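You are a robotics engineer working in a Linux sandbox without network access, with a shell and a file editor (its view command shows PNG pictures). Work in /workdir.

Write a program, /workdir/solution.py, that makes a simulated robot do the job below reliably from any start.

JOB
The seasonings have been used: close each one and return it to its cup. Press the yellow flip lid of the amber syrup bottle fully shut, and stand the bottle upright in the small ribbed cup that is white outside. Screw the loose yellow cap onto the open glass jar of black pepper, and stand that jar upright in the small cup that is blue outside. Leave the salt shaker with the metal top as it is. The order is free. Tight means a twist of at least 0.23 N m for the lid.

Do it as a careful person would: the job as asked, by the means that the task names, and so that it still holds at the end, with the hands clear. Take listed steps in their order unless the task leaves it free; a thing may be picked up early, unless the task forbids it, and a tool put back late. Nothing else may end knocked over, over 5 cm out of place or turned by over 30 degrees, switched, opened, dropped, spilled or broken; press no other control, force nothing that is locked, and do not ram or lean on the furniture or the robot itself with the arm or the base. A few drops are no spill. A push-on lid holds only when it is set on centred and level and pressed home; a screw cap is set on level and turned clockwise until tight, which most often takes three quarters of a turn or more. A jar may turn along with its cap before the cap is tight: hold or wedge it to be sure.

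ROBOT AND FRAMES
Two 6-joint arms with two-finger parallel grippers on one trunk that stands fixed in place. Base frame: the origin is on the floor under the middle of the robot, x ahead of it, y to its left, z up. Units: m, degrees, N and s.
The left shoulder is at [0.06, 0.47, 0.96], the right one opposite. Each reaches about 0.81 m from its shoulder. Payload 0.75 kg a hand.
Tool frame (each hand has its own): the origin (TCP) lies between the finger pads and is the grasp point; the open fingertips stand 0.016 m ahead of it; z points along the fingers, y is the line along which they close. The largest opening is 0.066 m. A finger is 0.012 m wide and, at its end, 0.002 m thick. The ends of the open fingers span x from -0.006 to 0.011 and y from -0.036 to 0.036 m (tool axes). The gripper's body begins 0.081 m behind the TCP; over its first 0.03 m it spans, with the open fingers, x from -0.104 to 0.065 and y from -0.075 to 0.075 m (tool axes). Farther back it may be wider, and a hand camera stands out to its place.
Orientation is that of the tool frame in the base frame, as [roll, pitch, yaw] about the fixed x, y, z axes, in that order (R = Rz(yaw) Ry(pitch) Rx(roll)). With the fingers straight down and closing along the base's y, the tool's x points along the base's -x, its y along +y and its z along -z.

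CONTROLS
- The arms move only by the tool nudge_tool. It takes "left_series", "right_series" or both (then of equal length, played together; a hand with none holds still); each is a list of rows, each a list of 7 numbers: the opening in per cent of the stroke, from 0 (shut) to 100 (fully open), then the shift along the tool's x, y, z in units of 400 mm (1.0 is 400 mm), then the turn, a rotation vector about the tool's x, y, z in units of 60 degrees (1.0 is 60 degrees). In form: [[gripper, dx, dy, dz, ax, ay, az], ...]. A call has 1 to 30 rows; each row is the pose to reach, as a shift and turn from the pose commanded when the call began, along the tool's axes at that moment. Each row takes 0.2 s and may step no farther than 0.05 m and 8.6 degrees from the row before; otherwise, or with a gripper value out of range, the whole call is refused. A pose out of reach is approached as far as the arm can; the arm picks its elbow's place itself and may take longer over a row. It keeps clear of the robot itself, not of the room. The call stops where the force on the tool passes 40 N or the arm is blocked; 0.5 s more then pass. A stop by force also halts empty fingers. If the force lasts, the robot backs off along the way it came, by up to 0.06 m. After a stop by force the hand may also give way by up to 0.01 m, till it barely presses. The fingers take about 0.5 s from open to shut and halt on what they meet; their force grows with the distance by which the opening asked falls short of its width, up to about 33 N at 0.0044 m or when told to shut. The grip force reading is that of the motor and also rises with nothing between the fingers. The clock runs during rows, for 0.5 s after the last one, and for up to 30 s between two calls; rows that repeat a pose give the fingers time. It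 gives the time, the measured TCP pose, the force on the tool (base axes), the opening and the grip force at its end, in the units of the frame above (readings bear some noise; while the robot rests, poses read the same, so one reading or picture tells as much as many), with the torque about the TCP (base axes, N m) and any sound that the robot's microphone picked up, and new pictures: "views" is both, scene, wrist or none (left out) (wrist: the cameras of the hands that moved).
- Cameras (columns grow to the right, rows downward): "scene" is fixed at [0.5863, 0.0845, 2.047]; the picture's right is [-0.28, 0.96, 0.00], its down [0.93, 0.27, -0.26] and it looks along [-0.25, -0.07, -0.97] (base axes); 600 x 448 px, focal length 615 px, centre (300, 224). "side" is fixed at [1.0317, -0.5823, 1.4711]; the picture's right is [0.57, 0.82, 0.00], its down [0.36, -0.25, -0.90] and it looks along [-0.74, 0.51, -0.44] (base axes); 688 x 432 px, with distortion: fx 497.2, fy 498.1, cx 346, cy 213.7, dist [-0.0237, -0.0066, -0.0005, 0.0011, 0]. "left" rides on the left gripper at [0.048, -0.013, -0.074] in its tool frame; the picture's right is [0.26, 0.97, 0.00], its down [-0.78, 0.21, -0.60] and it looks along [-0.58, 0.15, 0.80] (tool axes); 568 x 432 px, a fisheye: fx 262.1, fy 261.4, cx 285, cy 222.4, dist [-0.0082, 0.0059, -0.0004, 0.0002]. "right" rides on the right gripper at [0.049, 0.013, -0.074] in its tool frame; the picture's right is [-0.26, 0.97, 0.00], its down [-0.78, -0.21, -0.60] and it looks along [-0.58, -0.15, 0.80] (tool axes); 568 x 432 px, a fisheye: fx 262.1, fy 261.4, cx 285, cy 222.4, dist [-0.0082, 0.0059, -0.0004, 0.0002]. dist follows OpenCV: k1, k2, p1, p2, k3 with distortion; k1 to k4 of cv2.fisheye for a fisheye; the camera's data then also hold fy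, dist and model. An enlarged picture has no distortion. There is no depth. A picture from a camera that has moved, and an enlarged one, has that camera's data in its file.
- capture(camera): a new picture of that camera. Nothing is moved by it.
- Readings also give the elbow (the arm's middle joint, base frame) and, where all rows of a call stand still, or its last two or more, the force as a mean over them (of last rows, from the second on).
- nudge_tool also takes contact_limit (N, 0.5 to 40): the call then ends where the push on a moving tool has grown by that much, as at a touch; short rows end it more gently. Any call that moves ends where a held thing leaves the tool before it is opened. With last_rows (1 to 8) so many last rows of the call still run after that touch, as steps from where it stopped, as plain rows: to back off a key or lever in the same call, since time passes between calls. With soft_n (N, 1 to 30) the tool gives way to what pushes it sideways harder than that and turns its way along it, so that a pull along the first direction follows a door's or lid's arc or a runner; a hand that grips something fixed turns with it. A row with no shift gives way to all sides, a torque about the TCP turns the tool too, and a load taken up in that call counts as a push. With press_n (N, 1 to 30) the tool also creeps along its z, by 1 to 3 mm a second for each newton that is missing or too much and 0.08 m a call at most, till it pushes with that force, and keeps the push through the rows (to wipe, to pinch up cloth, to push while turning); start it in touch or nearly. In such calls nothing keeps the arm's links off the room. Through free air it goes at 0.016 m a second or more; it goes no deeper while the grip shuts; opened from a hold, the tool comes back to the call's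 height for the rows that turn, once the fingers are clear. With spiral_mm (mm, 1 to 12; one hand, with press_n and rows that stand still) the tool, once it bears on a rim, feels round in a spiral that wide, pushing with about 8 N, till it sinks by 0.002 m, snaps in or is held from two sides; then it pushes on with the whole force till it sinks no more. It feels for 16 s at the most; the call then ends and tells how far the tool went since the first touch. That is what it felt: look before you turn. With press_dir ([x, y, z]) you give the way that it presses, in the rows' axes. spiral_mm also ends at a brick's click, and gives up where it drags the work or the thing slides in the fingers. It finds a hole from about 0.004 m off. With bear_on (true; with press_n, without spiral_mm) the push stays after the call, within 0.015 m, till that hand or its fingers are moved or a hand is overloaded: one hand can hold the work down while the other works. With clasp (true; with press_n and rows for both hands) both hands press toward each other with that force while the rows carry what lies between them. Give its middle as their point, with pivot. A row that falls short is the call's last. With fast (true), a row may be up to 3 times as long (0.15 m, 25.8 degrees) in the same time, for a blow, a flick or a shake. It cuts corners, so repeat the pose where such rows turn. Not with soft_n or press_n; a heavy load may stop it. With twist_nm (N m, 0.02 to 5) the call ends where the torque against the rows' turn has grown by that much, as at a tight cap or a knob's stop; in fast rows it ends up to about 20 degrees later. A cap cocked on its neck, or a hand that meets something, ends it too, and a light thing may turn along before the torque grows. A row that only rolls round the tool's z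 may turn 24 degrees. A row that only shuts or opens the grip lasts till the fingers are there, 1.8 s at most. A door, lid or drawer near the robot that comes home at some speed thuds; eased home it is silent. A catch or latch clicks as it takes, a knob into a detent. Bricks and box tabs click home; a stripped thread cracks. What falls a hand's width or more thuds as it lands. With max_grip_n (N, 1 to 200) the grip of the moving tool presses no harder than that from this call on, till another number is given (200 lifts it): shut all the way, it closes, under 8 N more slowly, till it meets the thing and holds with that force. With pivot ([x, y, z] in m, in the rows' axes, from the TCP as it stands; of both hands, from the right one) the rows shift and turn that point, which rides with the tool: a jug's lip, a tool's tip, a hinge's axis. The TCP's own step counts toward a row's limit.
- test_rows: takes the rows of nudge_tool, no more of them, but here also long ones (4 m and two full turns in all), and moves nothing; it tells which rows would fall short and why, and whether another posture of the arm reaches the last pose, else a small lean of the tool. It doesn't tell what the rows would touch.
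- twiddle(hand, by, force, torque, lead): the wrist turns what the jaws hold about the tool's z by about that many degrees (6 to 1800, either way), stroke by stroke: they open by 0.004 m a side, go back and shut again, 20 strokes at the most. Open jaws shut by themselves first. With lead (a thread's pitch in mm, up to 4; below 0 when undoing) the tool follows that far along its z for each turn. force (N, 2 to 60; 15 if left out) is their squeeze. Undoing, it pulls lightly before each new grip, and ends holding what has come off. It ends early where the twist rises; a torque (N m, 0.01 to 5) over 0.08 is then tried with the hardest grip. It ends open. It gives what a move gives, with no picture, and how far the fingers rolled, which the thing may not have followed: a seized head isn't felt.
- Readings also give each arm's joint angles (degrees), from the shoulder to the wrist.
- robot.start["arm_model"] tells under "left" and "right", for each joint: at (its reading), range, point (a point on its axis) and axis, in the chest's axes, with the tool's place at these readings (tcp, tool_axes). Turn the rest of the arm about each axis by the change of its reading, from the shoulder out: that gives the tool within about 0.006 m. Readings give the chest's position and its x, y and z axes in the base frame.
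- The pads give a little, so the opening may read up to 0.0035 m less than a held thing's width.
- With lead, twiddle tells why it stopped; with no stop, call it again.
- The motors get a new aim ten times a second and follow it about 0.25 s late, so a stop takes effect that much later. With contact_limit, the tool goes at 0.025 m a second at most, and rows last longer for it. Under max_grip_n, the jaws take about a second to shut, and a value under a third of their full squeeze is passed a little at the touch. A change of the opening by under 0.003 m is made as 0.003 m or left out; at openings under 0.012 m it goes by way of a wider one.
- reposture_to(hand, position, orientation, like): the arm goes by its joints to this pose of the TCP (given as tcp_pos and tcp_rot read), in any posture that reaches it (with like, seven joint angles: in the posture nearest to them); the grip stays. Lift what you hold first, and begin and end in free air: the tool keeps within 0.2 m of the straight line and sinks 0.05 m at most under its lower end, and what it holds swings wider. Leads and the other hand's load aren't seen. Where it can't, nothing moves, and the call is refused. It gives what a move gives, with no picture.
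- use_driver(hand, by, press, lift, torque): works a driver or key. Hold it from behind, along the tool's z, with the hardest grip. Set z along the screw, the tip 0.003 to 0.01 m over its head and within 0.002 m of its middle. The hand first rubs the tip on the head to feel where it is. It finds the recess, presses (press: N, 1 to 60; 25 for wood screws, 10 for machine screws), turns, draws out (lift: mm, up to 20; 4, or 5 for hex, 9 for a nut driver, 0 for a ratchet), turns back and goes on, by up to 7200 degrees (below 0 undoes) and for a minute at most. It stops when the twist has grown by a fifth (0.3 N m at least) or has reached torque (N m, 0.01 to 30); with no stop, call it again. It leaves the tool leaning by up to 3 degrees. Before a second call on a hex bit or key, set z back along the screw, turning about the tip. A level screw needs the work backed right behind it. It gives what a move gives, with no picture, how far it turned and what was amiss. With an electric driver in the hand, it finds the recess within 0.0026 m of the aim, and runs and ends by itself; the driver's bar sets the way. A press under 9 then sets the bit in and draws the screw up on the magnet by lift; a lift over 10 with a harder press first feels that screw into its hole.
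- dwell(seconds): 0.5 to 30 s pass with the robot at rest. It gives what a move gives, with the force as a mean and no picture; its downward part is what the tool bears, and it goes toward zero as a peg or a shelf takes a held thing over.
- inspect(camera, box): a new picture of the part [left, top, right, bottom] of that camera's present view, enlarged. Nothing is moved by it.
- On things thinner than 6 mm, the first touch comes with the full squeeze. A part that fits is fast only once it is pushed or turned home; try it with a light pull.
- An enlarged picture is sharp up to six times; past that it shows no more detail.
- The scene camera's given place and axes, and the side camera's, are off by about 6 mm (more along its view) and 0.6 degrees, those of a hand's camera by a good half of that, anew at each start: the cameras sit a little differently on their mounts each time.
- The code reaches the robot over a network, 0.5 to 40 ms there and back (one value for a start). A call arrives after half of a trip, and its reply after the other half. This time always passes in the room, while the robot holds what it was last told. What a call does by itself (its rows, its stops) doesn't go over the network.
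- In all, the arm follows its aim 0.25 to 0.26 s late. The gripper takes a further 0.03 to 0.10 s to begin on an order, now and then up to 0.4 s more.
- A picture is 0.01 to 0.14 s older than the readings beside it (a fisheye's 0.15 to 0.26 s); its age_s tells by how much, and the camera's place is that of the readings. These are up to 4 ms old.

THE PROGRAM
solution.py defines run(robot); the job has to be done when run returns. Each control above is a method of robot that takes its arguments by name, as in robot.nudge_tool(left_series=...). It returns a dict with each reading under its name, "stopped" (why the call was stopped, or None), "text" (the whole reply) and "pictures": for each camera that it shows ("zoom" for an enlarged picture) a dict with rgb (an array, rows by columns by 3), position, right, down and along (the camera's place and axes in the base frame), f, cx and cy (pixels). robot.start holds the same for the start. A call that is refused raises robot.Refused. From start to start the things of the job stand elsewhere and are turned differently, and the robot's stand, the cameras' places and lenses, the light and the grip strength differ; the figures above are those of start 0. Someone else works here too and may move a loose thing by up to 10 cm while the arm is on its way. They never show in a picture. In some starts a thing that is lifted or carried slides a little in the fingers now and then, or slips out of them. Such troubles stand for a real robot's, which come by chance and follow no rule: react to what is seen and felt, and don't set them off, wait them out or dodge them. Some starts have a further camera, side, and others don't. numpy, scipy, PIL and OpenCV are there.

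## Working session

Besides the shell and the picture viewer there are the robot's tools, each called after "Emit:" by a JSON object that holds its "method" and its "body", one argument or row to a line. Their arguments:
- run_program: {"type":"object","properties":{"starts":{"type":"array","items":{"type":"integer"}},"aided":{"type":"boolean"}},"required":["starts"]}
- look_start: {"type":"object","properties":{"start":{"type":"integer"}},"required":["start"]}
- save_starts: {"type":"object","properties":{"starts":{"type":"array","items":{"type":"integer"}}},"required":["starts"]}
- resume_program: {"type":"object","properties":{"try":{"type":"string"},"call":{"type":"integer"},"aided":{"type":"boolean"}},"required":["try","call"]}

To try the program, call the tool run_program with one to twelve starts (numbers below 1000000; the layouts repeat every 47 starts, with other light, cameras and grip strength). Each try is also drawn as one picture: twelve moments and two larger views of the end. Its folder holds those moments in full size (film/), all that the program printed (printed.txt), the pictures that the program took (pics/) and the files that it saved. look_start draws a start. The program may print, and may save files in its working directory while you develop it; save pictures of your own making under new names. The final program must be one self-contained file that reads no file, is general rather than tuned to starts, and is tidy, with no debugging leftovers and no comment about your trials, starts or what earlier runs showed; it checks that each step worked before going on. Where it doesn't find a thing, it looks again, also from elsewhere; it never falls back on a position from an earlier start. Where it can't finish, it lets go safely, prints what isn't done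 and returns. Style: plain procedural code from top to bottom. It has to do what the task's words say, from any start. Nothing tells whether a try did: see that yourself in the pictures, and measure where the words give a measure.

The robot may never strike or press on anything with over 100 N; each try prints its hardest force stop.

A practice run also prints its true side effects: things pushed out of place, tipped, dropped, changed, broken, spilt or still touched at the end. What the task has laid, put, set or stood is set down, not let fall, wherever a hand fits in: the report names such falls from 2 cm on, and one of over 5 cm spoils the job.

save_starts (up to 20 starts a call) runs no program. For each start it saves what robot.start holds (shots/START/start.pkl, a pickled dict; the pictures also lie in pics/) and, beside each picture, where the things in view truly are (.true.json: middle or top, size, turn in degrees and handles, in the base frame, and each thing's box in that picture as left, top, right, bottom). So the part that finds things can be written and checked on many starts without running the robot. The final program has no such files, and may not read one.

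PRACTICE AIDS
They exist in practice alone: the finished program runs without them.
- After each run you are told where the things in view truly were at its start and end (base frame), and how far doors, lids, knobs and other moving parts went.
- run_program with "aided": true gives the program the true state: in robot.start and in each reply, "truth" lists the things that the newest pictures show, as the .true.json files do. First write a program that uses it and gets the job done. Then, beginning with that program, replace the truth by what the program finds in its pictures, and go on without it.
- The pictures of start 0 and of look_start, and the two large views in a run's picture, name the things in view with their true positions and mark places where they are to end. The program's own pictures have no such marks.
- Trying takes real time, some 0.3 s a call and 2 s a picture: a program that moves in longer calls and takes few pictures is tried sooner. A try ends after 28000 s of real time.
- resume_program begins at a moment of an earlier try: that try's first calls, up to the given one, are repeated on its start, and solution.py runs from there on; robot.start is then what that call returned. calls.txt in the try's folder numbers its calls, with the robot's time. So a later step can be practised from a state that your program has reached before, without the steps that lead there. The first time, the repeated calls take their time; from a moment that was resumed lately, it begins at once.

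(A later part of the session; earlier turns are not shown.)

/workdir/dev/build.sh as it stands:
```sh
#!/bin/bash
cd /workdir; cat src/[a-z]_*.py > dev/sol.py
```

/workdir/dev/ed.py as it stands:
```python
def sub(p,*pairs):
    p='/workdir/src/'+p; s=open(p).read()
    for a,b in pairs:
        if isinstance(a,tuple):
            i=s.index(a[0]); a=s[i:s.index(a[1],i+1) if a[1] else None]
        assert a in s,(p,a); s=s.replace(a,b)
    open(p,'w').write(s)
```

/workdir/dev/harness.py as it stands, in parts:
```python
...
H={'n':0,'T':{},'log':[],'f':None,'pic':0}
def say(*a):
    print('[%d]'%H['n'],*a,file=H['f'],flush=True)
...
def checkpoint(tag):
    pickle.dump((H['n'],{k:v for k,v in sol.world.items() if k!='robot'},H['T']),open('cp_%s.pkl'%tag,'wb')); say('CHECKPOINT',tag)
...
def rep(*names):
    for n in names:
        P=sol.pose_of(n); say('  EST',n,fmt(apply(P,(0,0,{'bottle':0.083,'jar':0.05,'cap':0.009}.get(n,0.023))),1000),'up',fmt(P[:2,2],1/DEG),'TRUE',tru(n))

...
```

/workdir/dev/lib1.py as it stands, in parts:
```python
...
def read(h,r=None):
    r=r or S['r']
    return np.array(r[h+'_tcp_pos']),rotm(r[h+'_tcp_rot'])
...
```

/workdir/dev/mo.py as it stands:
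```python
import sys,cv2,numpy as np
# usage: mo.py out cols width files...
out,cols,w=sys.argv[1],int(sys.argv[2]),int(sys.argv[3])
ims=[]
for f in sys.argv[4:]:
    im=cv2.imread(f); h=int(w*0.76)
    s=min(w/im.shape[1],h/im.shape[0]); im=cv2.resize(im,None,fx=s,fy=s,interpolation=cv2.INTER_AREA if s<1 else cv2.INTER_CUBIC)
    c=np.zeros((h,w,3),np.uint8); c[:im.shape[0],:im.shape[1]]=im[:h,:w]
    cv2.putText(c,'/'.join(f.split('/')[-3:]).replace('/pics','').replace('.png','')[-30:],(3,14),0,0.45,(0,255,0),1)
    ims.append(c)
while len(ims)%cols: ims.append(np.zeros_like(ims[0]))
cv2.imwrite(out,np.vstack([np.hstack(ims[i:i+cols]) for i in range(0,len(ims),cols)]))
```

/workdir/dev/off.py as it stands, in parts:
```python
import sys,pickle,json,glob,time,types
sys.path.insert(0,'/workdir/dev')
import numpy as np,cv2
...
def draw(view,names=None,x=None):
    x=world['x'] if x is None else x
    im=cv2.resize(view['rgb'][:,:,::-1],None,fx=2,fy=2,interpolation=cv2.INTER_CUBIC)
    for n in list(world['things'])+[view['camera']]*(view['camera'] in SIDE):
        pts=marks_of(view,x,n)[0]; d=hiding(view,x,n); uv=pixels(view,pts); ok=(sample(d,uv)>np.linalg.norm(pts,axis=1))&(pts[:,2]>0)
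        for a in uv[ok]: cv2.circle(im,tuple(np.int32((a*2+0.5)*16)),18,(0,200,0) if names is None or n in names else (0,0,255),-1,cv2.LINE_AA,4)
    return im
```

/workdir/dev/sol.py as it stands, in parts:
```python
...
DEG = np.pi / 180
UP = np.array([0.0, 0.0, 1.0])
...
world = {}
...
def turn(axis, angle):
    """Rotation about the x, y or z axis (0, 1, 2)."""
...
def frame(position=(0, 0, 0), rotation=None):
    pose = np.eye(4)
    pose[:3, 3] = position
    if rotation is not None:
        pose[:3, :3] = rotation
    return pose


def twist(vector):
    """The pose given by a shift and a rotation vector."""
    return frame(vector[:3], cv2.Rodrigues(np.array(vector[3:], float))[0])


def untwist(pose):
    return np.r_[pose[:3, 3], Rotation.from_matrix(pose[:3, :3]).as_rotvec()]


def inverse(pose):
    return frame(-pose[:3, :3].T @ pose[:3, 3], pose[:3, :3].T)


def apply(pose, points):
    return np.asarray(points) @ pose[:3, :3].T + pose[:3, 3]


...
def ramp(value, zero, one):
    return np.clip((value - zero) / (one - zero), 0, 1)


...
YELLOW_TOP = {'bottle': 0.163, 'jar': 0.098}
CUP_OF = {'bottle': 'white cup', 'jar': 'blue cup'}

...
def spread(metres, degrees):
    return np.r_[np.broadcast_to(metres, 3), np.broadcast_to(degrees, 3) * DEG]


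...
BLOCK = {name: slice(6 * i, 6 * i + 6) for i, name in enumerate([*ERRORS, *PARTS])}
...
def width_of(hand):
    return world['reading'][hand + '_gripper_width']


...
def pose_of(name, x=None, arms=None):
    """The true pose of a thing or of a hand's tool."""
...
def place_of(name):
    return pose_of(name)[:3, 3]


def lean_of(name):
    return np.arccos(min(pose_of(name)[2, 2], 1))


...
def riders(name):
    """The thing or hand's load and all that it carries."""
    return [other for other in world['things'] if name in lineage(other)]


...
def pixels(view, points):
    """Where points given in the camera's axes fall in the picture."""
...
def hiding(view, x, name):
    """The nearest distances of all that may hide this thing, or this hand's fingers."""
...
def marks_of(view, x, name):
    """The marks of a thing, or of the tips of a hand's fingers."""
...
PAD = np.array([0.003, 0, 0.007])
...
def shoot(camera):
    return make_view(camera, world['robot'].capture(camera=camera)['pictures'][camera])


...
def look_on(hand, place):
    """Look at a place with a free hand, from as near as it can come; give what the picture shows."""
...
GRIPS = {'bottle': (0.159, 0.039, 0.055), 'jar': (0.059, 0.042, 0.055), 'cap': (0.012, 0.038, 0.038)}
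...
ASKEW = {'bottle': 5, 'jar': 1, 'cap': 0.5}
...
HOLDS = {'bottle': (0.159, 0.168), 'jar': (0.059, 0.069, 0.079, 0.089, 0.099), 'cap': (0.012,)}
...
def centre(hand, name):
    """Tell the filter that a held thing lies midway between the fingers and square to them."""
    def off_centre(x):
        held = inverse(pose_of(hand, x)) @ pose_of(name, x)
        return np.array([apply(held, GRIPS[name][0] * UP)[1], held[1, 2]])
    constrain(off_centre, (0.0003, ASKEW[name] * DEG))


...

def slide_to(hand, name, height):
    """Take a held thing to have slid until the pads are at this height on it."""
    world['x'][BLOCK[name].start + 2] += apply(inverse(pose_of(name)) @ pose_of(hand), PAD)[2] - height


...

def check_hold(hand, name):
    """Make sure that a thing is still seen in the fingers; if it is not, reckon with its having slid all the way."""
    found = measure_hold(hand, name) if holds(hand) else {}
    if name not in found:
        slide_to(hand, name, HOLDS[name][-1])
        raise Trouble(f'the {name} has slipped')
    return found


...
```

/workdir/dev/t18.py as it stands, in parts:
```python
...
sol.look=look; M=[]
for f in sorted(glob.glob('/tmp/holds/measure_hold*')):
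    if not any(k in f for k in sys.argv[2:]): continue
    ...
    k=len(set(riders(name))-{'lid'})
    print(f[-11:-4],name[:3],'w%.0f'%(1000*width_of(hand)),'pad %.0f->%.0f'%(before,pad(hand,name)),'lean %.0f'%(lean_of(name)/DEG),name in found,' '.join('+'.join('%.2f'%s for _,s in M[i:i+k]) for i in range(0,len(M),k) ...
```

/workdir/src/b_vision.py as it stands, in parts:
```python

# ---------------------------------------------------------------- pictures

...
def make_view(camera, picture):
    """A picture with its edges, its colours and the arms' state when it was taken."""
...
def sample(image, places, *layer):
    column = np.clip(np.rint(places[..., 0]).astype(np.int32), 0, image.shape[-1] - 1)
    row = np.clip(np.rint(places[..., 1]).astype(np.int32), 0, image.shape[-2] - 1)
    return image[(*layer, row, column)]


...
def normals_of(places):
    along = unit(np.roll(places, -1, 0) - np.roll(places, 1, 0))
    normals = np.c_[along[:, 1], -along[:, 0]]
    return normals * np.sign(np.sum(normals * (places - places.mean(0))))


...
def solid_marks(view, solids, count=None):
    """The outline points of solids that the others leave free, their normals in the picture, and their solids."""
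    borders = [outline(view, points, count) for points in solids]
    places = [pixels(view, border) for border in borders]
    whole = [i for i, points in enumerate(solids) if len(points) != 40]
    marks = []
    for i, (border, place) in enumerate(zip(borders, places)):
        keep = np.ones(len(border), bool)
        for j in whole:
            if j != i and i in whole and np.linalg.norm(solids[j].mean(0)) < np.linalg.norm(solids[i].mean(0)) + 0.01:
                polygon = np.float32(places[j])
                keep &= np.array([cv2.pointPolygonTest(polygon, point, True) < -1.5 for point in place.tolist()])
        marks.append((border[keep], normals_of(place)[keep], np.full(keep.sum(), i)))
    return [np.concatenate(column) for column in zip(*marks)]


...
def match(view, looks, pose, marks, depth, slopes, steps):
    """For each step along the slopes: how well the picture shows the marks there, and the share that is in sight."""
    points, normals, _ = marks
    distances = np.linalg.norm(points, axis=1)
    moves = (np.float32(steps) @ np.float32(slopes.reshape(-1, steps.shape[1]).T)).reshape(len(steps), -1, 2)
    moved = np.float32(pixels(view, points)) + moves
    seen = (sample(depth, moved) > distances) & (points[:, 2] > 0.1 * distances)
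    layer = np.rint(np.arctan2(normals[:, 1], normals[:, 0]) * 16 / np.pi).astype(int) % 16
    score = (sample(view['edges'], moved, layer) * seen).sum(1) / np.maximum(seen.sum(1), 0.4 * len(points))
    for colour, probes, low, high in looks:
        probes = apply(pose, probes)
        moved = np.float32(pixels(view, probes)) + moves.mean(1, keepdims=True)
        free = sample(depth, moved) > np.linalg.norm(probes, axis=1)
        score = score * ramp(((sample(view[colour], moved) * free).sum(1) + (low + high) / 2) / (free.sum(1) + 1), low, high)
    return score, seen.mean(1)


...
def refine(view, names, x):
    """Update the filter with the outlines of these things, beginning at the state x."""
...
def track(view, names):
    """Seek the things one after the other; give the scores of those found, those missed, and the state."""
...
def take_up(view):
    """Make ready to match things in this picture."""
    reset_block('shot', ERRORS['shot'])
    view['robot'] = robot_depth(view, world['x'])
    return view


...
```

```bash
cd /workdir; cp -r src /tmp/src_037; cat > /tmp/e.py <<'E'
from ed import sub
sub('b_vision.py',
('''    """The outline points of solids that the others leave free, their normals in the picture, and their solids."""''',
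 '''    """The outline points of solids that the others leave free, with their normals in the picture and their weights."""'''),
('''        marks.append((border[keep], normals_of(place)[keep], np.full(keep.sum(), i)))''',
 '''        spacing = np.linalg.norm(place - np.roll(place, 1, 0), axis=1)
        marks.append((border[keep], normals_of(place)[keep], np.clip(spacing[keep] / 3, 1, 1 if count else 4)))'''),
('''    points, normals, _ = marks
    distances''','''    points, normals, weights = marks
    distances'''),
('''    score = (sample(view['edges'], moved, layer) * seen).sum(1) / np.maximum(seen.sum(1), 0.4 * len(points))
''','''    score = (sample(view['edges'], moved, layer) * seen) @ weights / (seen @ weights + 1e-9) * ramp(seen.mean(1), 0, 0.4)
'''))
sub('f_carry.py',
(('def slide_to','def check_hold'),'''def hold_of(hand, name):
    """The pose of a held thing as seen from the pads."""
    return inverse(pose_of(hand) @ frame(PAD)) @ pose_of(name)


def shift_hold(hand, name, height, swing=0):
    """Take a held thing to have slid until the pads are at this height on it, and to have swung about them."""
    held = hold_of(hand, name)
    held = frame(PAD, turn(1, swing)) @ held @ frame((inverse(held)[2, 3] - height) * UP)
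    world['things'][name] = {'base': held @ inverse(twist(world['x'][BLOCK[name]])), 'parent': hand}


def loosen_hold(hand, name, slide, swing):
    """Allow for a held thing's having slid between the pads and swung about them."""
    held, askew = hold_of(hand, name), min(swing, ASKEW[name] / 2)
    doubts = np.diag(spread(slide, (askew, swing, askew)))
    modes = np.array([untwist(inverse(held) @ twist(0.001 * doubt) @ held) for doubt in doubts]) / 0.001
    world['P'][BLOCK[name], BLOCK[name]] += modes.T @ modes
    centre(hand, name)


def fit_hold(hand, name, views, swings):
    """Fit the way that a thing sits in the fingers to these pictures; give what they show."""
    thing, x, covariance, trials = world['things'][name], world['x'], world['P'], []
    height = inverse(hold_of(hand, name))[2, 3]
    guesses = [(height, 0, (0.001, ASKEW[name] / 5), 0), (height, 0, (0.005, 2), 0.06)]
    for height, swing, doubt, handicap in guesses + [(height, swing, (0.004, 5), 0.12) for height in HOLDS[name] for swing in swings]:
        world['things'][name], world['x'], world['P'] = thing, x.copy(), covariance.copy()
        shift_hold(hand, name, height, swing * DEG)
        loosen_hold(hand, name, *doubt)
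        filtered, total = (world['x'], world['P']), 0
        for view in views:
            for part in sorted(set(riders(name)) - {'lid'}):
                score, _, *filtered = search(view, part, *filtered)
                total += score - handicap
        if handicap:
            world['x'][BLOCK[name]] = filtered[0][BLOCK[name]]
        trials.append((total, world['things'][name], world['x'], world['P']))
    world['things'][name], world['x'], world['P'] = max(trials, key=lambda trial: trial[0])[1:]
    return {other: score for view in views for other, score in look(view['camera'], view).items()}


def measure_hold(hand, name):
    view = take_up(shoot(hand))
    return fit_hold(hand, name, [view], (0,))


'''),
("slide_to(hand, name, HOLDS[name][-1])","shift_hold(hand, name, HOLDS[name][-1])"))
E
cd dev; PYTHONPATH=. python /tmp/e.py; bash build.sh
cat > t19.py <<'E'
import sys,glob,pickle,time; sys.path.insert(0,'/workdir/dev')
import sol,cv2
from sol import *
from off import draw
_s=sol.search; N=[]
def search(*a,**k):
    r=_s(*a,**k); N.append((a[1],r[0])); return r
sol.search=search
_l=sol.look; V=[]
def look(h,v):
    M[:]=N; V[:]=[v]; return _l(h,v)
sol.look=look; M=[]
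for f in sorted(glob.glob('/tmp/holds/measure_hold*')):
    if not any(k in f for k in sys.argv[2:]): continue
    (hand,name,*_),w,r=pickle.load(open(f,'rb'))
    if name not in sys.argv[1]: continue
    world.update(w); t=time.time()
    N.clear(); before=hold_of(hand,name); found=sol.fit_hold(hand,name,[take_up(make_view(hand,r['pictures'][hand]))],(0,)); after=hold_of(hand,name)
    k=len(set(riders(name))-{'lid'}); g=GRIPS[name][0]*UP
    d=(apply(after,g)-apply(before,g))*1000; rot=untwist(after@inverse(before))[3:]/DEG
    print(f[-11:-4],name[:3],'w%.1f'%(1000*width_of(hand)),'tilt%.0f'%(np.arccos(-pose_of(hand)[2,2])/DEG),'d %.1f %.1f foot %.1f'%(d[0],d[2],1000*np.linalg.norm(after[:3,3]-before[:3,3])),'rot %.0f %.0f %.0f'%tuple(rot),'lean %.0f'%(lean_of(name)/DEG),'' if name in found else 'MISSED',' '.join('+'.join('%.2f'%s for _,s in M[i:i+k]) for i in range(0,len(M),k)).replace('0.','.'),'%.0fs'%(time.time()-t))
    cv2.imwrite('/tmp/sv/h_%s.jpg'%f[-11:-4],draw(V[0],found))
E
python t19.py bottle 037_start137 035_start111 037_start130 035_start12
```

```text
111_045 bot w38.8 tilt40 d -0.6 0.7 foot 0.5 rot 1 0 1 lean 1  .88 .87 .87 .87 1s
111_048 bot w36.9 tilt41 d 0.0 -0.3 foot 2.4 rot 0 -0 -1 lean 1  .85 .85 .85 .85 1s
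111_057 bot w36.9 tilt40 d -0.1 0.1 foot 1.5 rot 0 -0 -0 lean 0  .86 .84 .85 .82 1s
120_044 bot w34.0 tilt89 d -0.5 -7.4 foot 2.3 rot -1 -2 -0 lean 2  .73 .73 .73 .71 1s
120_046 bot w34.0 tilt88 d -0.2 -0.0 foot 0.7 rot 0 0 0 lean 1  .74 .73 .72 .65 1s
120_051 bot w33.8 tilt89 d -0.3 -0.4 foot 0.8 rot 0 0 0 lean 1  .73 .71 .71 .69 1s
120_056 bot w34.0 tilt87 d -0.0 -0.3 foot 0.7 rot -0 0 0 lean 1  .71 .72 .73 .66 1s
121_044 bot w39.7 tilt50 d 0.4 -1.0 foot 0.8 rot -1 -0 -1 lean 0  .82 .80 .78 .80 1s
121_046 bot w39.7 tilt51 d 0.2 -0.4 foot 0.5 rot -0 -0 -0 lean 1  .83 .80 .78 .81 1s
121_051 bot w39.7 tilt51 d 0.1 -0.1 foot 0.4 rot -0 0 -0 lean 1  .81 .75 .75 .78 1s
121_058 bot w39.5 tilt51 d 0.0 -0.2 foot 0.4 rot -0 0 -0 lean 0  .81 .77 .76 .79 1s
122_050 bot w36.7 tilt49 d -0.3 -0.0 foot 0.7 rot 1 0 0 lean 1  .89 .89 .83 .81 1s
122_052 bot w36.7 tilt50 d 0.1 -0.1 foot 0.2 rot 0 0 0 lean 1  .91 .88 .88 .85 1s
122_056 bot w36.7 tilt51 d -0.2 0.1 foot 0.2 rot -0 0 -0 lean 1  .91 .88 .87 .83 1s
122_062 bot w36.7 tilt50 d -0.0 0.0 foot 0.1 rot 0 0 0 lean 0  .90 .89 .88 .82 1s
123_045 bot w40.0 tilt50 d 0.8 -0.7 foot 1.9 rot -0 -0 -1 lean 1  .79 .78 .76 .75 1s
123_047 bot w39.8 tilt50 d 0.1 -0.1 foot 0.7 rot -0 -0 -0 lean 0  .83 .81 .81 .80 1s
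123_050 bot w39.8 tilt50 d 0.1 -0.2 foot 0.7 rot -0 -0 -0 lean 1  .82 .80 .81 .79 1s
126_047 bot w36.7 tilt49 d -0.6 1.0 foot 0.4 rot 0 0 0 lean 1  .88 .88 .89 .87 1s
126_049 bot w36.7 tilt51 d -0.2 0.4 foot 0.1 rot 0 0 0 lean 0  .88 .87 .87 .89 1s
126_053 bot w36.7 tilt51 d -0.2 0.3 foot 0.2 rot 0 0 0 lean 1  .87 .88 .87 .88 1s
126_057 bot w36.7 tilt50 d -0.1 0.3 foot 0.3 rot 0 0 -0 lean 0  .89 .88 .87 .89 1s
127_046 bot w36.9 tilt41 d 0.4 0.5 foot 0.9 rot -0 0 -1 lean 1  .87 .86 .86 .84 1s
127_048 bot w36.9 tilt40 d -0.2 0.3 foot 0.5 rot -0 0 -1 lean 1  .88 .88 .88 .88 1s
127_052 bot w36.9 tilt41 d -0.0 0.1 foot 0.7 rot -0 -0 -0 lean 0  .87 .86 .85 .86 1s
127_056 bot w36.9 tilt41 d -0.1 0.2 foot 0.7 rot 0 0 -0 lean 0  .88 .86 .86 .85 1s
130_047 bot w39.4 tilt49 d -0.2 0.7 foot 0.5 rot -1 0 -1 lean 1  .89 .87 .81 .85 1s
130_049 bot w39.4 tilt49 d -0.0 0.2 foot 0.4 rot -1 0 -1 lean 1  .87 .87 .86 .87 1s
130_052 bot w39.3 tilt50 d -0.1 0.0 foot 0.3 rot -0 -0 -0 lean 1  .86 .85 .83 .88 1s
130_054 bot w39.3 tilt50 d 0.0 -0.1 foot 0.6 rot -0 -0 -0 lean 0  .86 .87 .80 .88 1s
130_056 bot w39.3 tilt51 d -0.1 0.1 foot 0.4 rot -0 -0 -0 lean 1  .87 .87 .84 .88 1s
130_063 bot w39.3 tilt51 d -0.0 0.0 foot 0.6 rot 0 -0 -0 lean 1  .89 .85 .85 .89 1s
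137_070 bot w36.8 tilt91 d -0.3 0.0 foot 0.5 rot 0 0 0 lean 0  .71 .71 .70 .70 1s
137_072 bot w34.3 tilt92 d -0.8 -2.0 foot 1.0 rot 0 -0 0 lean 2  .68 .63 .72 .67 1s
137_075 bot w34.5 tilt92 d -0.8 -0.3 foot 0.9 rot -0 -0 -0 lean 3  .69 .73 .77 .75 1s
137_078 bot w34.3 tilt92 d -0.4 0.3 foot 0.6 rot -0 0 -0 lean 2  .65 .71 .74 .71 1s
137_080 bot w34.3 tilt90 d -0.3 0.3 foot 0.6 rot 0 0 -0 lean 0  .64 .70 .72 .69 1s
137_083 bot w34.3 tilt90 d -0.3 0.0 foot 0.4 rot 0 0 0 lean 0  .64 .66 .73 .70 1s
137_094 bot w34.0 tilt92 d 5.9 -7.3 foot 44.8 rot 1 13 3 lean 12  .41 .41 .59 .53 1s
137_096 bot w34.0 tilt91 d -0.9 -1.7 foot 1.4 rot 0 -0 0 lean 1 MISSED .50 .46 .61 .50 1s
137_098 bot w34.0 tilt91 d -0.4 -4.7 foot 33.8 rot 0 10 2 lean 10  .30 .45 .63 .51 1s
137_103 bot w33.8 tilt89 d -3.2 -1.6 foot 8.1 rot 0 2 0 lean 2  .50 .62 .67 .60 1s
137_108 bot w33.8 tilt91 d 10.7 -6.1 foot 30.3 rot 1 8 2 lean 8  .49 .64 .71 .65 1s
137_119 bot w33.8 tilt93 d 0.2 -0.1 foot 0.3 rot -0 0 -0 lean 2  .50 .48 .61 .41 1s
137_121 bot w33.8 tilt91 d -0.3 -0.3 foot 0.5 rot 0 0 0 lean 0  .51 .52 .61 .50 1s
137_123 bot w33.8 tilt90 d -0.2 0.0 foot 0.6 rot -0 0 -0 lean 0  .48 .46 .59 .48 1s
137_127 bot w33.8 tilt91 d 0.0 -0.0 foot 0.1 rot -0 0 0 lean 0 MISSED .56 .48 .61 .47 1s
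137_138 bot w33.8 tilt94 d 0.0 -0.0 foot 0.1 rot -0 0 0 lean 2 MISSED .52 .49 .46 .38 1s
137_140 bot w33.8 tilt93 d 11.8 -9.1 foot 30.2 rot -0 6 3 lean 6 MISSED .46 .54 .48 .35 1s
137_142 bot w33.8 tilt91 d 17.0 -10.7 foot 33.3 rot -1 6 4 lean 7  .47 .60 .53 .41 1s
137_147 bot w33.8 tilt91 d -0.2 -0.1 foot 0.3 rot 0 0 0 lean 1  .55 .46 .48 .37 1s
137_158 bot w33.4 tilt94 d 2.3 1.0 foot 3.5 rot 1 1 1 lean 1 MISSED .22 .22 .31 .27 1s
137_162 bot w33.4 tilt92 d -16.1 -4.6 foot 24.3 rot 3 1 5 lean 6 MISSED .14 .28 .30 .28 1s
```

```bash
cd /workdir; cat > dev/exp.py <<'E'
import harness,sol,pickle
from sol import *
def f(robot):
    (hand,name),w,r=pickle.load(open('/tmp/holds/measure_hold_037_start137_072.pkl','rb'))
    world.update(w,robot=robot,reading=robot.start); harness.H['n']=71
    own=take_up(sol.shoot(hand)); sc=sol.shoot('scene')
    harness.rep('bottle','jar','blue cup'); harness.say(harness.H['truth'])
    harness.checkpoint('slid')
    sol.look_on('left',place_of('bottle'))
    harness.rep('bottle')
E
```

```text
(no output)
```

Emit:
{"method": "resume_program", "body": {
  "try": "037_start137",
  "call": 71,
  "aided": true
}}

```text
start 137: the program ran to its end; ended at 195 s after 5 calls; force stops 0; side effects: syrup is still touched; syrup lid is still touched; picture: runs/038_start137/film.png
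truly, at the start (base frame, m): cane syrup bottle flip lid middle [0.568, -0.023, 1.102], turned to 80.0 degrees (shut 0.0, open 150.0); cane syrup bottle middle [0.571, -0.042, 0.998], turned 9.0 degrees; fat dish top [0.365, -0.17, 0.923], turned -105.0 degrees; spice jar middle [0.34, 0.238, 0.965], turned 17.0 degrees; ramekin top [0.336, 0.341, 0.923], turned -174.0 degrees; ramekin middle [0.336, 0.341, 0.938], turned -174.0 degrees; salt shaker middle [0.45, -0.312, 0.959], turned -90.0 degrees; lid middle [0.45, 0.278, 0.924], turned -90.0 degrees; drippings dish middle [0.365, -0.17, 0.938], turned -105.0 degrees
truly, at the end (base frame, m): cane syrup bottle flip lid middle [0.451, -0.128, 1.112], turned to 0.5 degrees (shut 0.0, open 150.0); cane syrup bottle middle [0.445, -0.134, 1.025], turned 10.0 degrees; fat dish top [0.364, -0.17, 0.923], turned -105.0 degrees; spice jar middle [0.34, 0.238, 0.965], turned 17.0 degrees; ramekin top [0.336, 0.341, 0.923], turned -174.0 degrees; drippings dish middle [0.364, -0.17, 0.938], turned -105.0 degrees; salt shaker middle [0.45, -0.312, 0.959], turned -90.0 degrees; ramekin middle [0.336, 0.341, 0.938], turned -174.0 degrees; lid middle [0.45, 0.278, 0.924], turned -90.0 degrees
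truly, parts that move: cane syrup bottle flip lid turns from 0 (shut) to 150 (open) degrees: 80 at the start, -0 to 80 on the way, 0.5 at the end
```

```bash
cd /workdir; cut -c1-1500 runs/038_start137/log.txt; ls runs/038_start137 runs/038_start137/pics
```

```text
[73]   EST bottle (456.9 -121.0 1023.6) up (-0.9 -0.8) TRUE (445 -134 1025) yaw 10 tilt 6
[73]   EST jar (339.2 241.3 965.0) up (0.0 -0.0) TRUE (340 238 965) yaw 17 tilt 0
[73]   EST blue cup (336.0 343.7 938.1) up (0.0 0.0) TRUE (336 341 938) yaw -174 tilt 0
[73] [{'name': 'cane syrup bottle flip lid', 'centre': [0.452, -0.127, 1.112], 'handles': [[0.456, -0.147, 1.11]], 'moves': 'turns', 'axis': [-0.98, -0.18, 0.09], 'pivot': [0.448, -0.108, 1.107], 'now': 0.4, 'shut_open': [0.0, 150.0]}, {'name': 'cane syrup bottle', 'centre': [0.445, -0.134, 1.025], 'size': [0.072, 0.046, 0.166], 'yaw': 10.0, 'tilt': 6, 'foot_top_z': [0.937, 1.112]}, {'name': 'fat dish', 'top': [0.365, -0.17, 0.923], 'size': [0.058, 0.058], 'yaw': -105.0}, {'name': 'spice jar', 'centre': [0.34, 0.238, 0.965], 'size': [0.043, 0.043, 0.1], 'yaw': 17.0, 'tilt': 0, 'foot_top_z': [0.915, 1.015]}, {'name': 'ramekin', 'top': [0.336, 0.341, 0.923], 'size': [0.058, 0.058], 'yaw': -174.0}, {'name': 'drippings dish', 'centre': [0.365, -0.17, 0.938], 'size': [0.09, 0.088, 0.046], 'yaw': -105.0, 'tilt': 0, 'foot_top_z': [0.915, 0.961]}, {'name': 'salt shaker', 'centre': [0.45, -0.312, 0.959], 'size': [0.042, 0.042, 0.088], 'yaw': -90.0, 'tilt': 0, 'foot_top_z': [0.915, 1.003]}, {'name': 'ramekin', 'centre': [0.336, 0.341, 0.938], 'size': [0.09, 0.088, 0.046], 'yaw': -174.0, 'tilt': 0, 'foot_top_z': [0.915, 0.961]}, {'name': 'lid', 'centre': [0.45, 0.278, 0.924], 'size': [0.039, 0.039, 0.018], 'yaw': -90.0, 'tilt': 0, 'foot_top_z': [0.915, 0.933]}]
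[73] CHECKPOINT slid
[73] >> look_on left
[74] nudge l 24  (321.7 178.2 1181.1) F (-8 10 -10) Mz -0.01 j6 0 w66.0 
[75] nudge l 5  (289.8 127.4 1179.5) F (-8 12 -10) Mz -0.03 j6 0 w66.0 
[76] LOOK 76 left left .88/1.0 bottle .76/.6 lid .86/.5 cap .92/1.0 jar .60/.8 white .68/.5 shaker .21/.4 | err  ca(-0.8 2.9) wh(1.4 2.4) ja(-0.8 3.2) sh(0.6 1.4) bl(-0.1 2.8)  HELD bottle(8 8 -2) tilt 1/6
[76]   EST bottle (453.0 -123.4 1022.5) up (-0.5 -0.5) TRUE (445 -134 1025) yaw 10 tilt 6
runs/038_start137:
calls.txt
cp_slid.pkl
film
film.png
log.pkl
log.txt
o_076_left.jpg
pics
printed.txt
sol.py
solution.py

runs/038_start137/pics:
091_right.json
091_right.png
092_scene.json
092_scene.png
095_left.json
095_left.png
```

View /workdir/runs/038_start137/film.png

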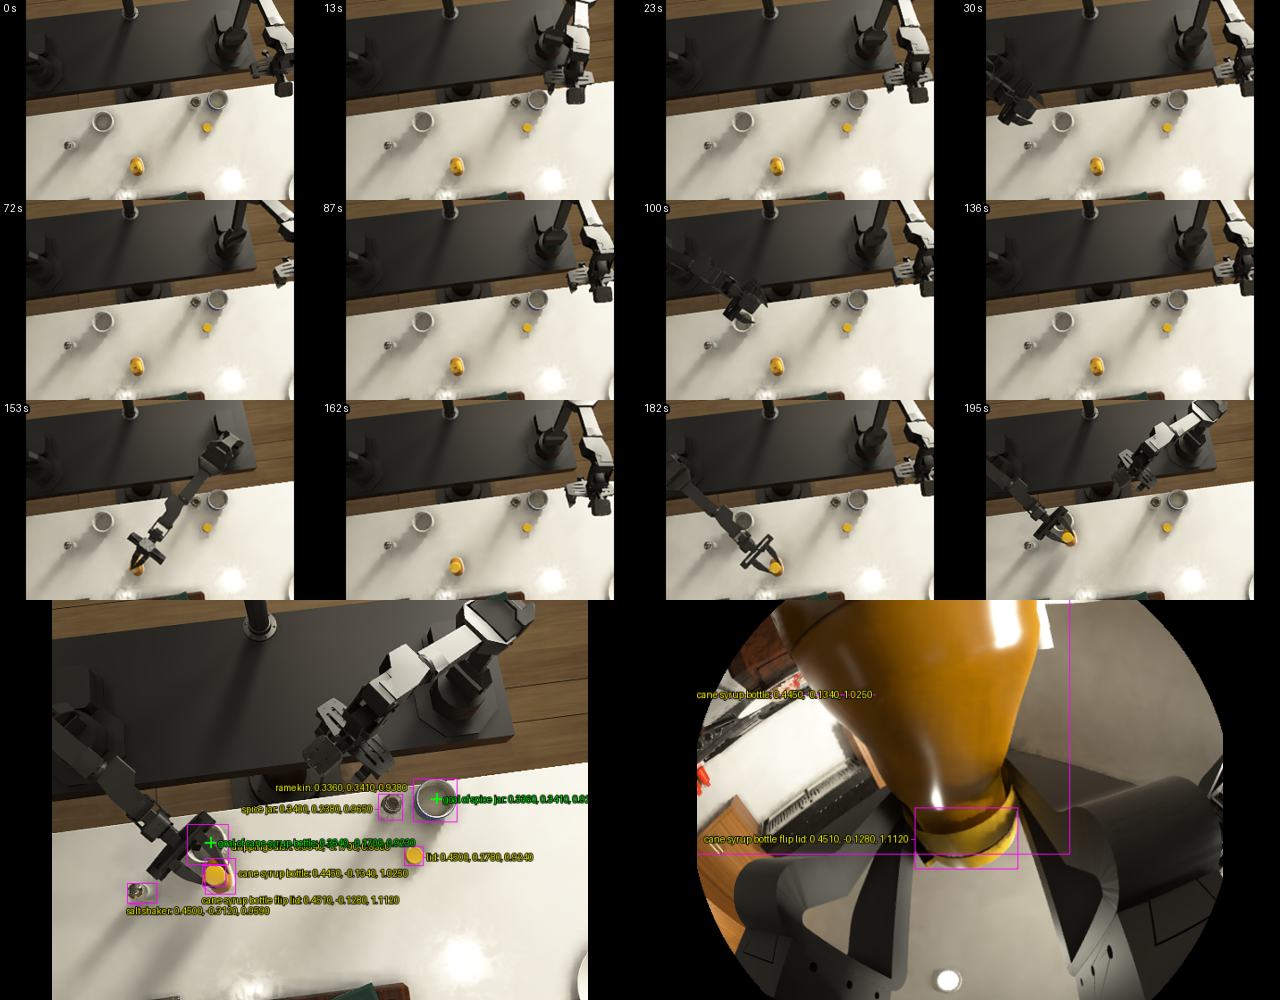

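```bash
cd /workdir; python dev/mo.py /tmp/m.jpg 3 568 /tmp/sv/h_137_072.jpg /tmp/sv/h_137_075.jpg runs/038_start137/o_076_left.jpg /tmp/sv/h_120_044.jpg /tmp/sv/h_137_094.jpg /tmp/sv/h_130_049.jpg
```

```text
(no output)
```

View /tmp/m.jpg

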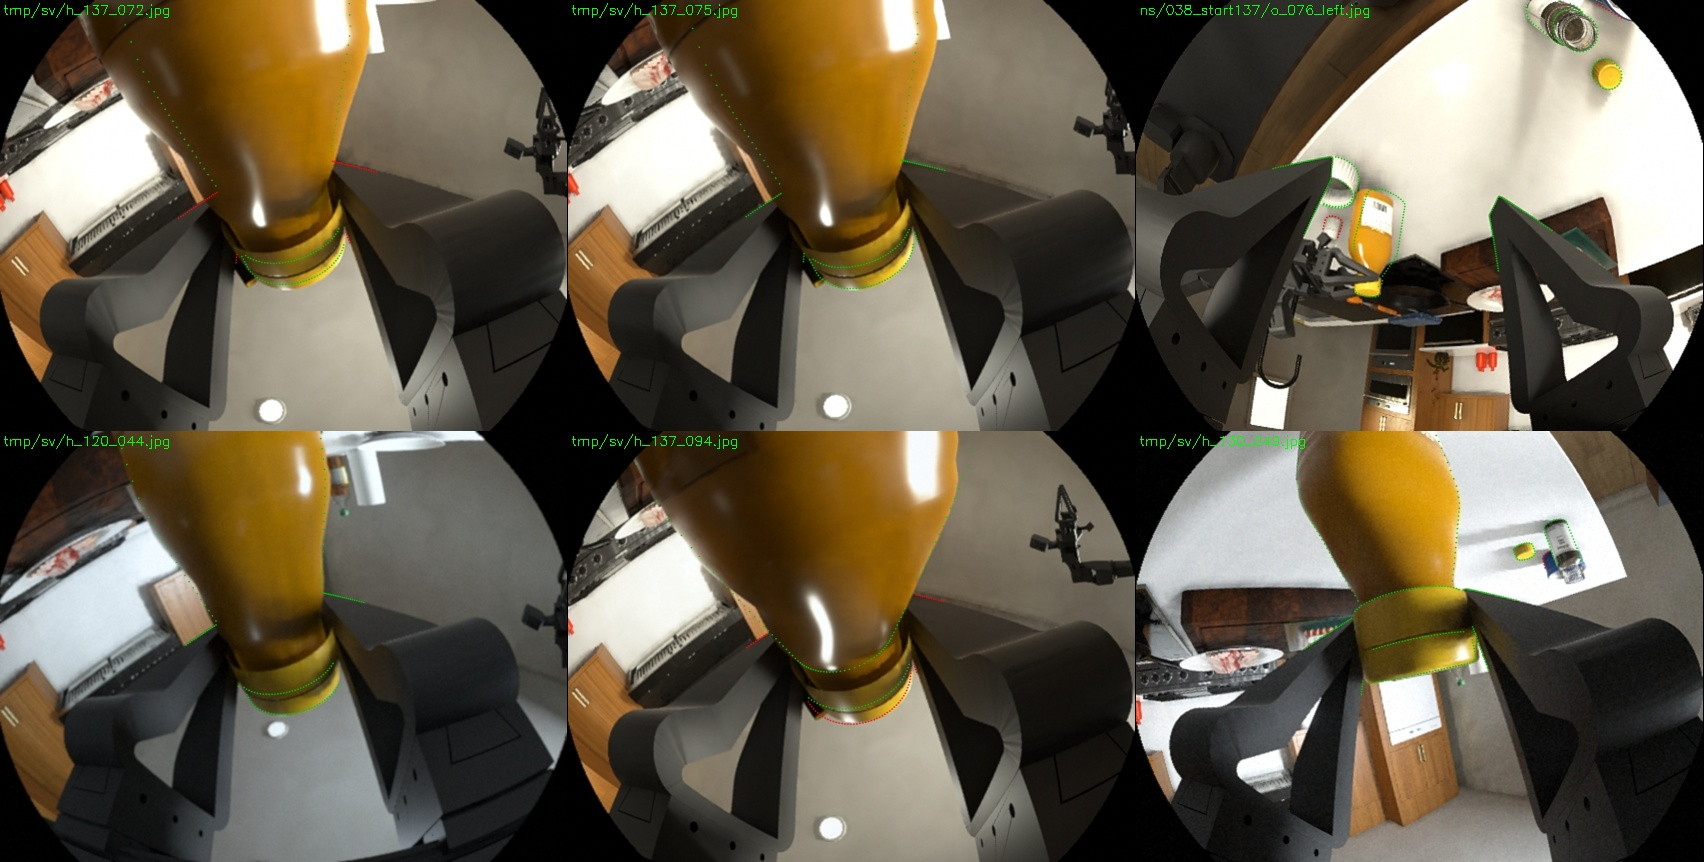

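```bash
cd /workdir/dev; cat > /tmp/q.py <<'E'
import sys,pickle; sys.path.insert(0,'/workdir/dev')
import sol,cv2
from sol import *
out=[]
for f in ('037_start137_072','037_start130_049'):
    (hand,name),w,r=pickle.load(open('/tmp/holds/measure_hold_%s.pkl'%f,'rb')); world.update(w)
    v=take_up(make_view(hand,r['pictures'][hand]))
    e=v['edges'].max(0)
    m=marks_of(v,world['x'],name); d=hiding(v,world['x'],name); pl=pixels(v,m[0]); seen=sample(d,pl)>np.linalg.norm(m[0],axis=1)
    im=cv2.cvtColor(np.uint8(e*255),cv2.COLOR_GRAY2BGR)
    for p,s,wt in zip(pl,seen,m[2]): cv2.circle(im,np.int32(p),int(wt),(0,255,0) if s else (0,0,255),-1)
    xx=np.sqrt((v['slopes'][0]**2+v['slopes'][1]**2).sum(2))
    out.append(np.hstack([im,cv2.cvtColor(np.uint8(v['amber']*255),cv2.COLOR_GRAY2BGR),cv2.cvtColor(np.uint8(np.clip(xx*40,0,255)),cv2.COLOR_GRAY2BGR)]))
cv2.imwrite('/tmp/m.jpg',np.vstack(out))
E
python /tmp/q.py
```

```text
(no output)
```

View /tmp/m.jpg

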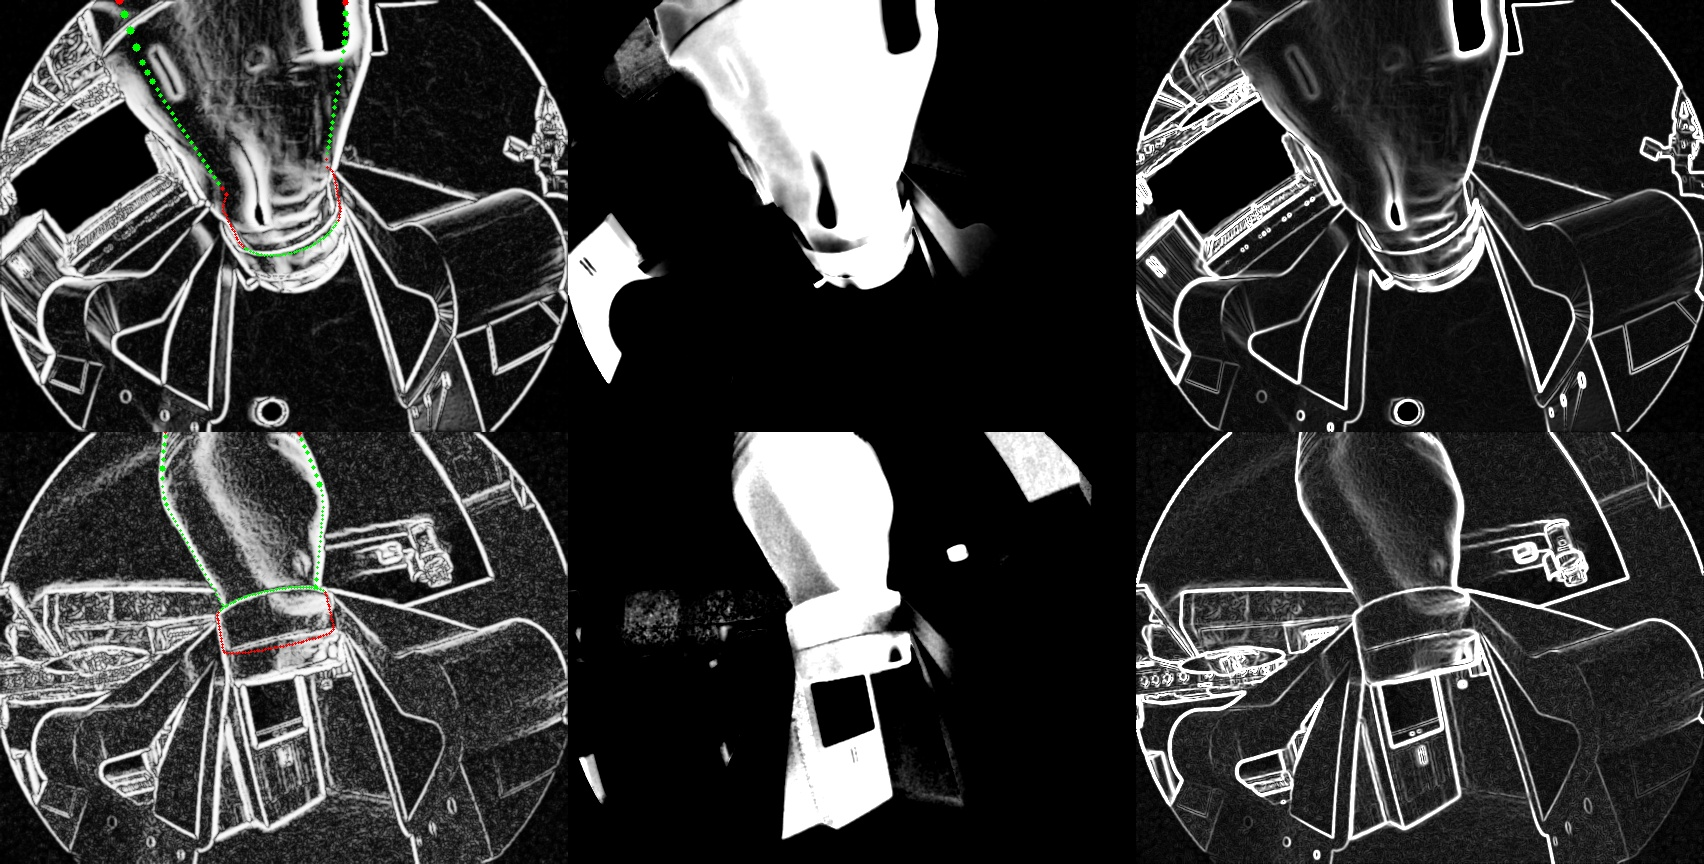

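```bash
cd /workdir; cat > /tmp/e.py <<'E'
from ed import sub
sub('f_carry.py',
(("        filtered, total = (world['x'], world['P']), 0","    world['things'][name], world['x'], world['P'] = max(trials"),'''        prior, parts = (world['x'].copy(), world['P'].copy()), sorted(set(riders(name)) - {'lid'})
        for view in views:
            found, _, start = track(view, parts)
            refine(view, list(found), start)
        total = sum(search(view, part, world['x'], world['P'] / 10)[0] - handicap for view in views for part in parts)
        if handicap:
            prior[0][BLOCK[name]] = world['x'][BLOCK[name]]
        trials.append((total, world['things'][name], *prior))
'''))
E
cd dev; PYTHONPATH=. python /tmp/e.py; bash build.sh
python - <<'E'
s=open('/workdir/dev/t19.py').read()
s=s.replace("r=_s(*a,**k); N.append((a[1],r[0])); return r","r=_s(*a,**k)\n    if not k: N.append((a[1],r[0]))\n    return r")
open('/workdir/dev/t19.py','w').write(s)
E
python t19.py bottle 037_start137 035_start111 037_start130 035_start120
```

```text
111_045 bot w38.8 tilt40 d -0.6 0.7 foot 0.5 rot 1 0 1 lean 1  .88 .88 .89 .82 1s
111_048 bot w36.9 tilt41 d 0.5 -1.2 foot 6.8 rot 2 0 -1 lean 2  .68 .81 .83 .74 1s
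111_057 bot w36.9 tilt40 d 0.1 -0.3 foot 3.4 rot 1 0 -0 lean 1  .78 .88 .86 .80 1s
120_044 bot w34.0 tilt89 d -0.5 -7.4 foot 2.3 rot -1 -2 -0 lean 2  .68 .70 .75 .65 1s
120_046 bot w34.0 tilt88 d -0.2 -0.0 foot 0.7 rot 0 0 0 lean 1  .72 .74 .72 .66 1s
120_051 bot w33.8 tilt89 d -0.3 -0.4 foot 0.8 rot 0 0 0 lean 1  .72 .73 .69 .49 1s
120_056 bot w34.0 tilt87 d -0.0 -0.3 foot 0.7 rot -0 0 0 lean 1  .68 .69 .67 .67 1s
130_047 bot w39.4 tilt49 d -0.2 0.7 foot 0.5 rot -1 0 -1 lean 1  .88 .89 .88 .87 1s
130_049 bot w39.4 tilt49 d -0.0 0.2 foot 0.4 rot -1 0 -1 lean 1  .90 .90 .90 .88 1s
130_052 bot w39.3 tilt50 d -0.1 0.0 foot 0.3 rot -0 -0 -0 lean 1  .86 .86 .86 .85 1s
130_054 bot w39.3 tilt50 d 0.0 -0.1 foot 0.6 rot -0 -0 -0 lean 0  .84 .84 .84 .85 1s
130_056 bot w39.3 tilt51 d -0.1 0.1 foot 0.4 rot -0 -0 -0 lean 1  .87 .87 .88 .85 1s
130_063 bot w39.3 tilt51 d -0.0 0.0 foot 0.6 rot 0 -0 -0 lean 1  .88 .89 .89 .88 1s
137_070 bot w36.8 tilt91 d -0.3 0.0 foot 0.5 rot 0 0 0 lean 0  .69 .69 .70 .50 1s
137_072 bot w34.3 tilt92 d -3.1 -3.3 foot 6.0 rot 0 1 -0 lean 0  .24 .66 .63 .45 1s
137_075 bot w34.5 tilt93 d 0.0 -2.1 foot 22.0 rot -1 7 -0 lean 5  .29 .63 .75 .52 1s
137_078 bot w34.3 tilt92 d -3.8 -5.0 foot 7.4 rot -0 0 -1 lean 2  .52 .63 .67 .48 1s
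137_080 bot w34.3 tilt90 d -1.1 0.7 foot 1.5 rot -0 1 -0 lean 0  .45 .65 .69 .50 1s
137_083 bot w34.3 tilt90 d -0.9 0.3 foot 2.0 rot 0 1 -0 lean 1  .50 .62 .66 .39 1s
137_094 bot w34.0 tilt92 d -2.7 -7.2 foot 9.8 rot 1 1 1 lean 2  .19 .40 .35 .31 1s
137_096 bot w34.0 tilt91 d -4.0 -8.3 foot 10.6 rot -1 0 -1 lean 1  .29 .44 .44 .40 1s
137_098 bot w34.0 tilt91 d -2.6 -9.2 foot 26.5 rot 1 6 1 lean 6  .29 .37 .43 .40 1s
137_103 bot w33.8 tilt89 d -6.4 -7.2 foot 10.6 rot 0 0 0 lean 1  .24 .57 .54 .33 1s
137_108 bot w33.8 tilt91 d -1.0 -2.4 foot 4.6 rot 0 1 -0 lean 1  .46 .65 .57 .31 1s
137_119 bot w33.8 tilt93 d -1.5 -2.4 foot 9.1 rot -1 1 -2 lean 2  .25 .45 .44 .35 1s
137_121 bot w33.8 tilt91 d -1.2 -0.2 foot 5.6 rot -0 1 -1 lean 2  .39 .47 .52 .40 1s
137_123 bot w33.8 tilt90 d -0.2 0.0 foot 0.6 rot -0 0 -0 lean 0  .42 .45 .41 .40 1s
137_127 bot w33.8 tilt91 d 0.4 -2.0 foot 7.4 rot -1 1 -2 lean 2  .37 .46 .45 .32 1s
137_138 bot w33.8 tilt94 d 0.1 -2.1 foot 5.6 rot 0 1 -1 lean 2  .34 .43 .34 .22 1s
137_140 bot w33.8 tilt93 d -0.1 -0.2 foot 1.3 rot -0 0 -0 lean 1  .39 .38 .37 .17 1s
137_142 bot w33.8 tilt91 d -0.3 0.6 foot 1.4 rot -0 1 -0 lean 1  .43 .48 .34 .30 1s
137_147 bot w33.8 tilt91 d -0.2 -0.1 foot 0.3 rot 0 0 0 lean 1  .38 .44 .31 .21 1s
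137_158 bot w33.4 tilt94 d 4.4 1.0 foot 5.2 rot 0 0 1 lean 2 MISSED .14 .20 .18 .00 1s
137_162 bot w33.4 tilt92 d -0.9 -3.9 foot 5.0 rot -1 0 0 lean 1 MISSED .04 .16 .18 .12 1s
```

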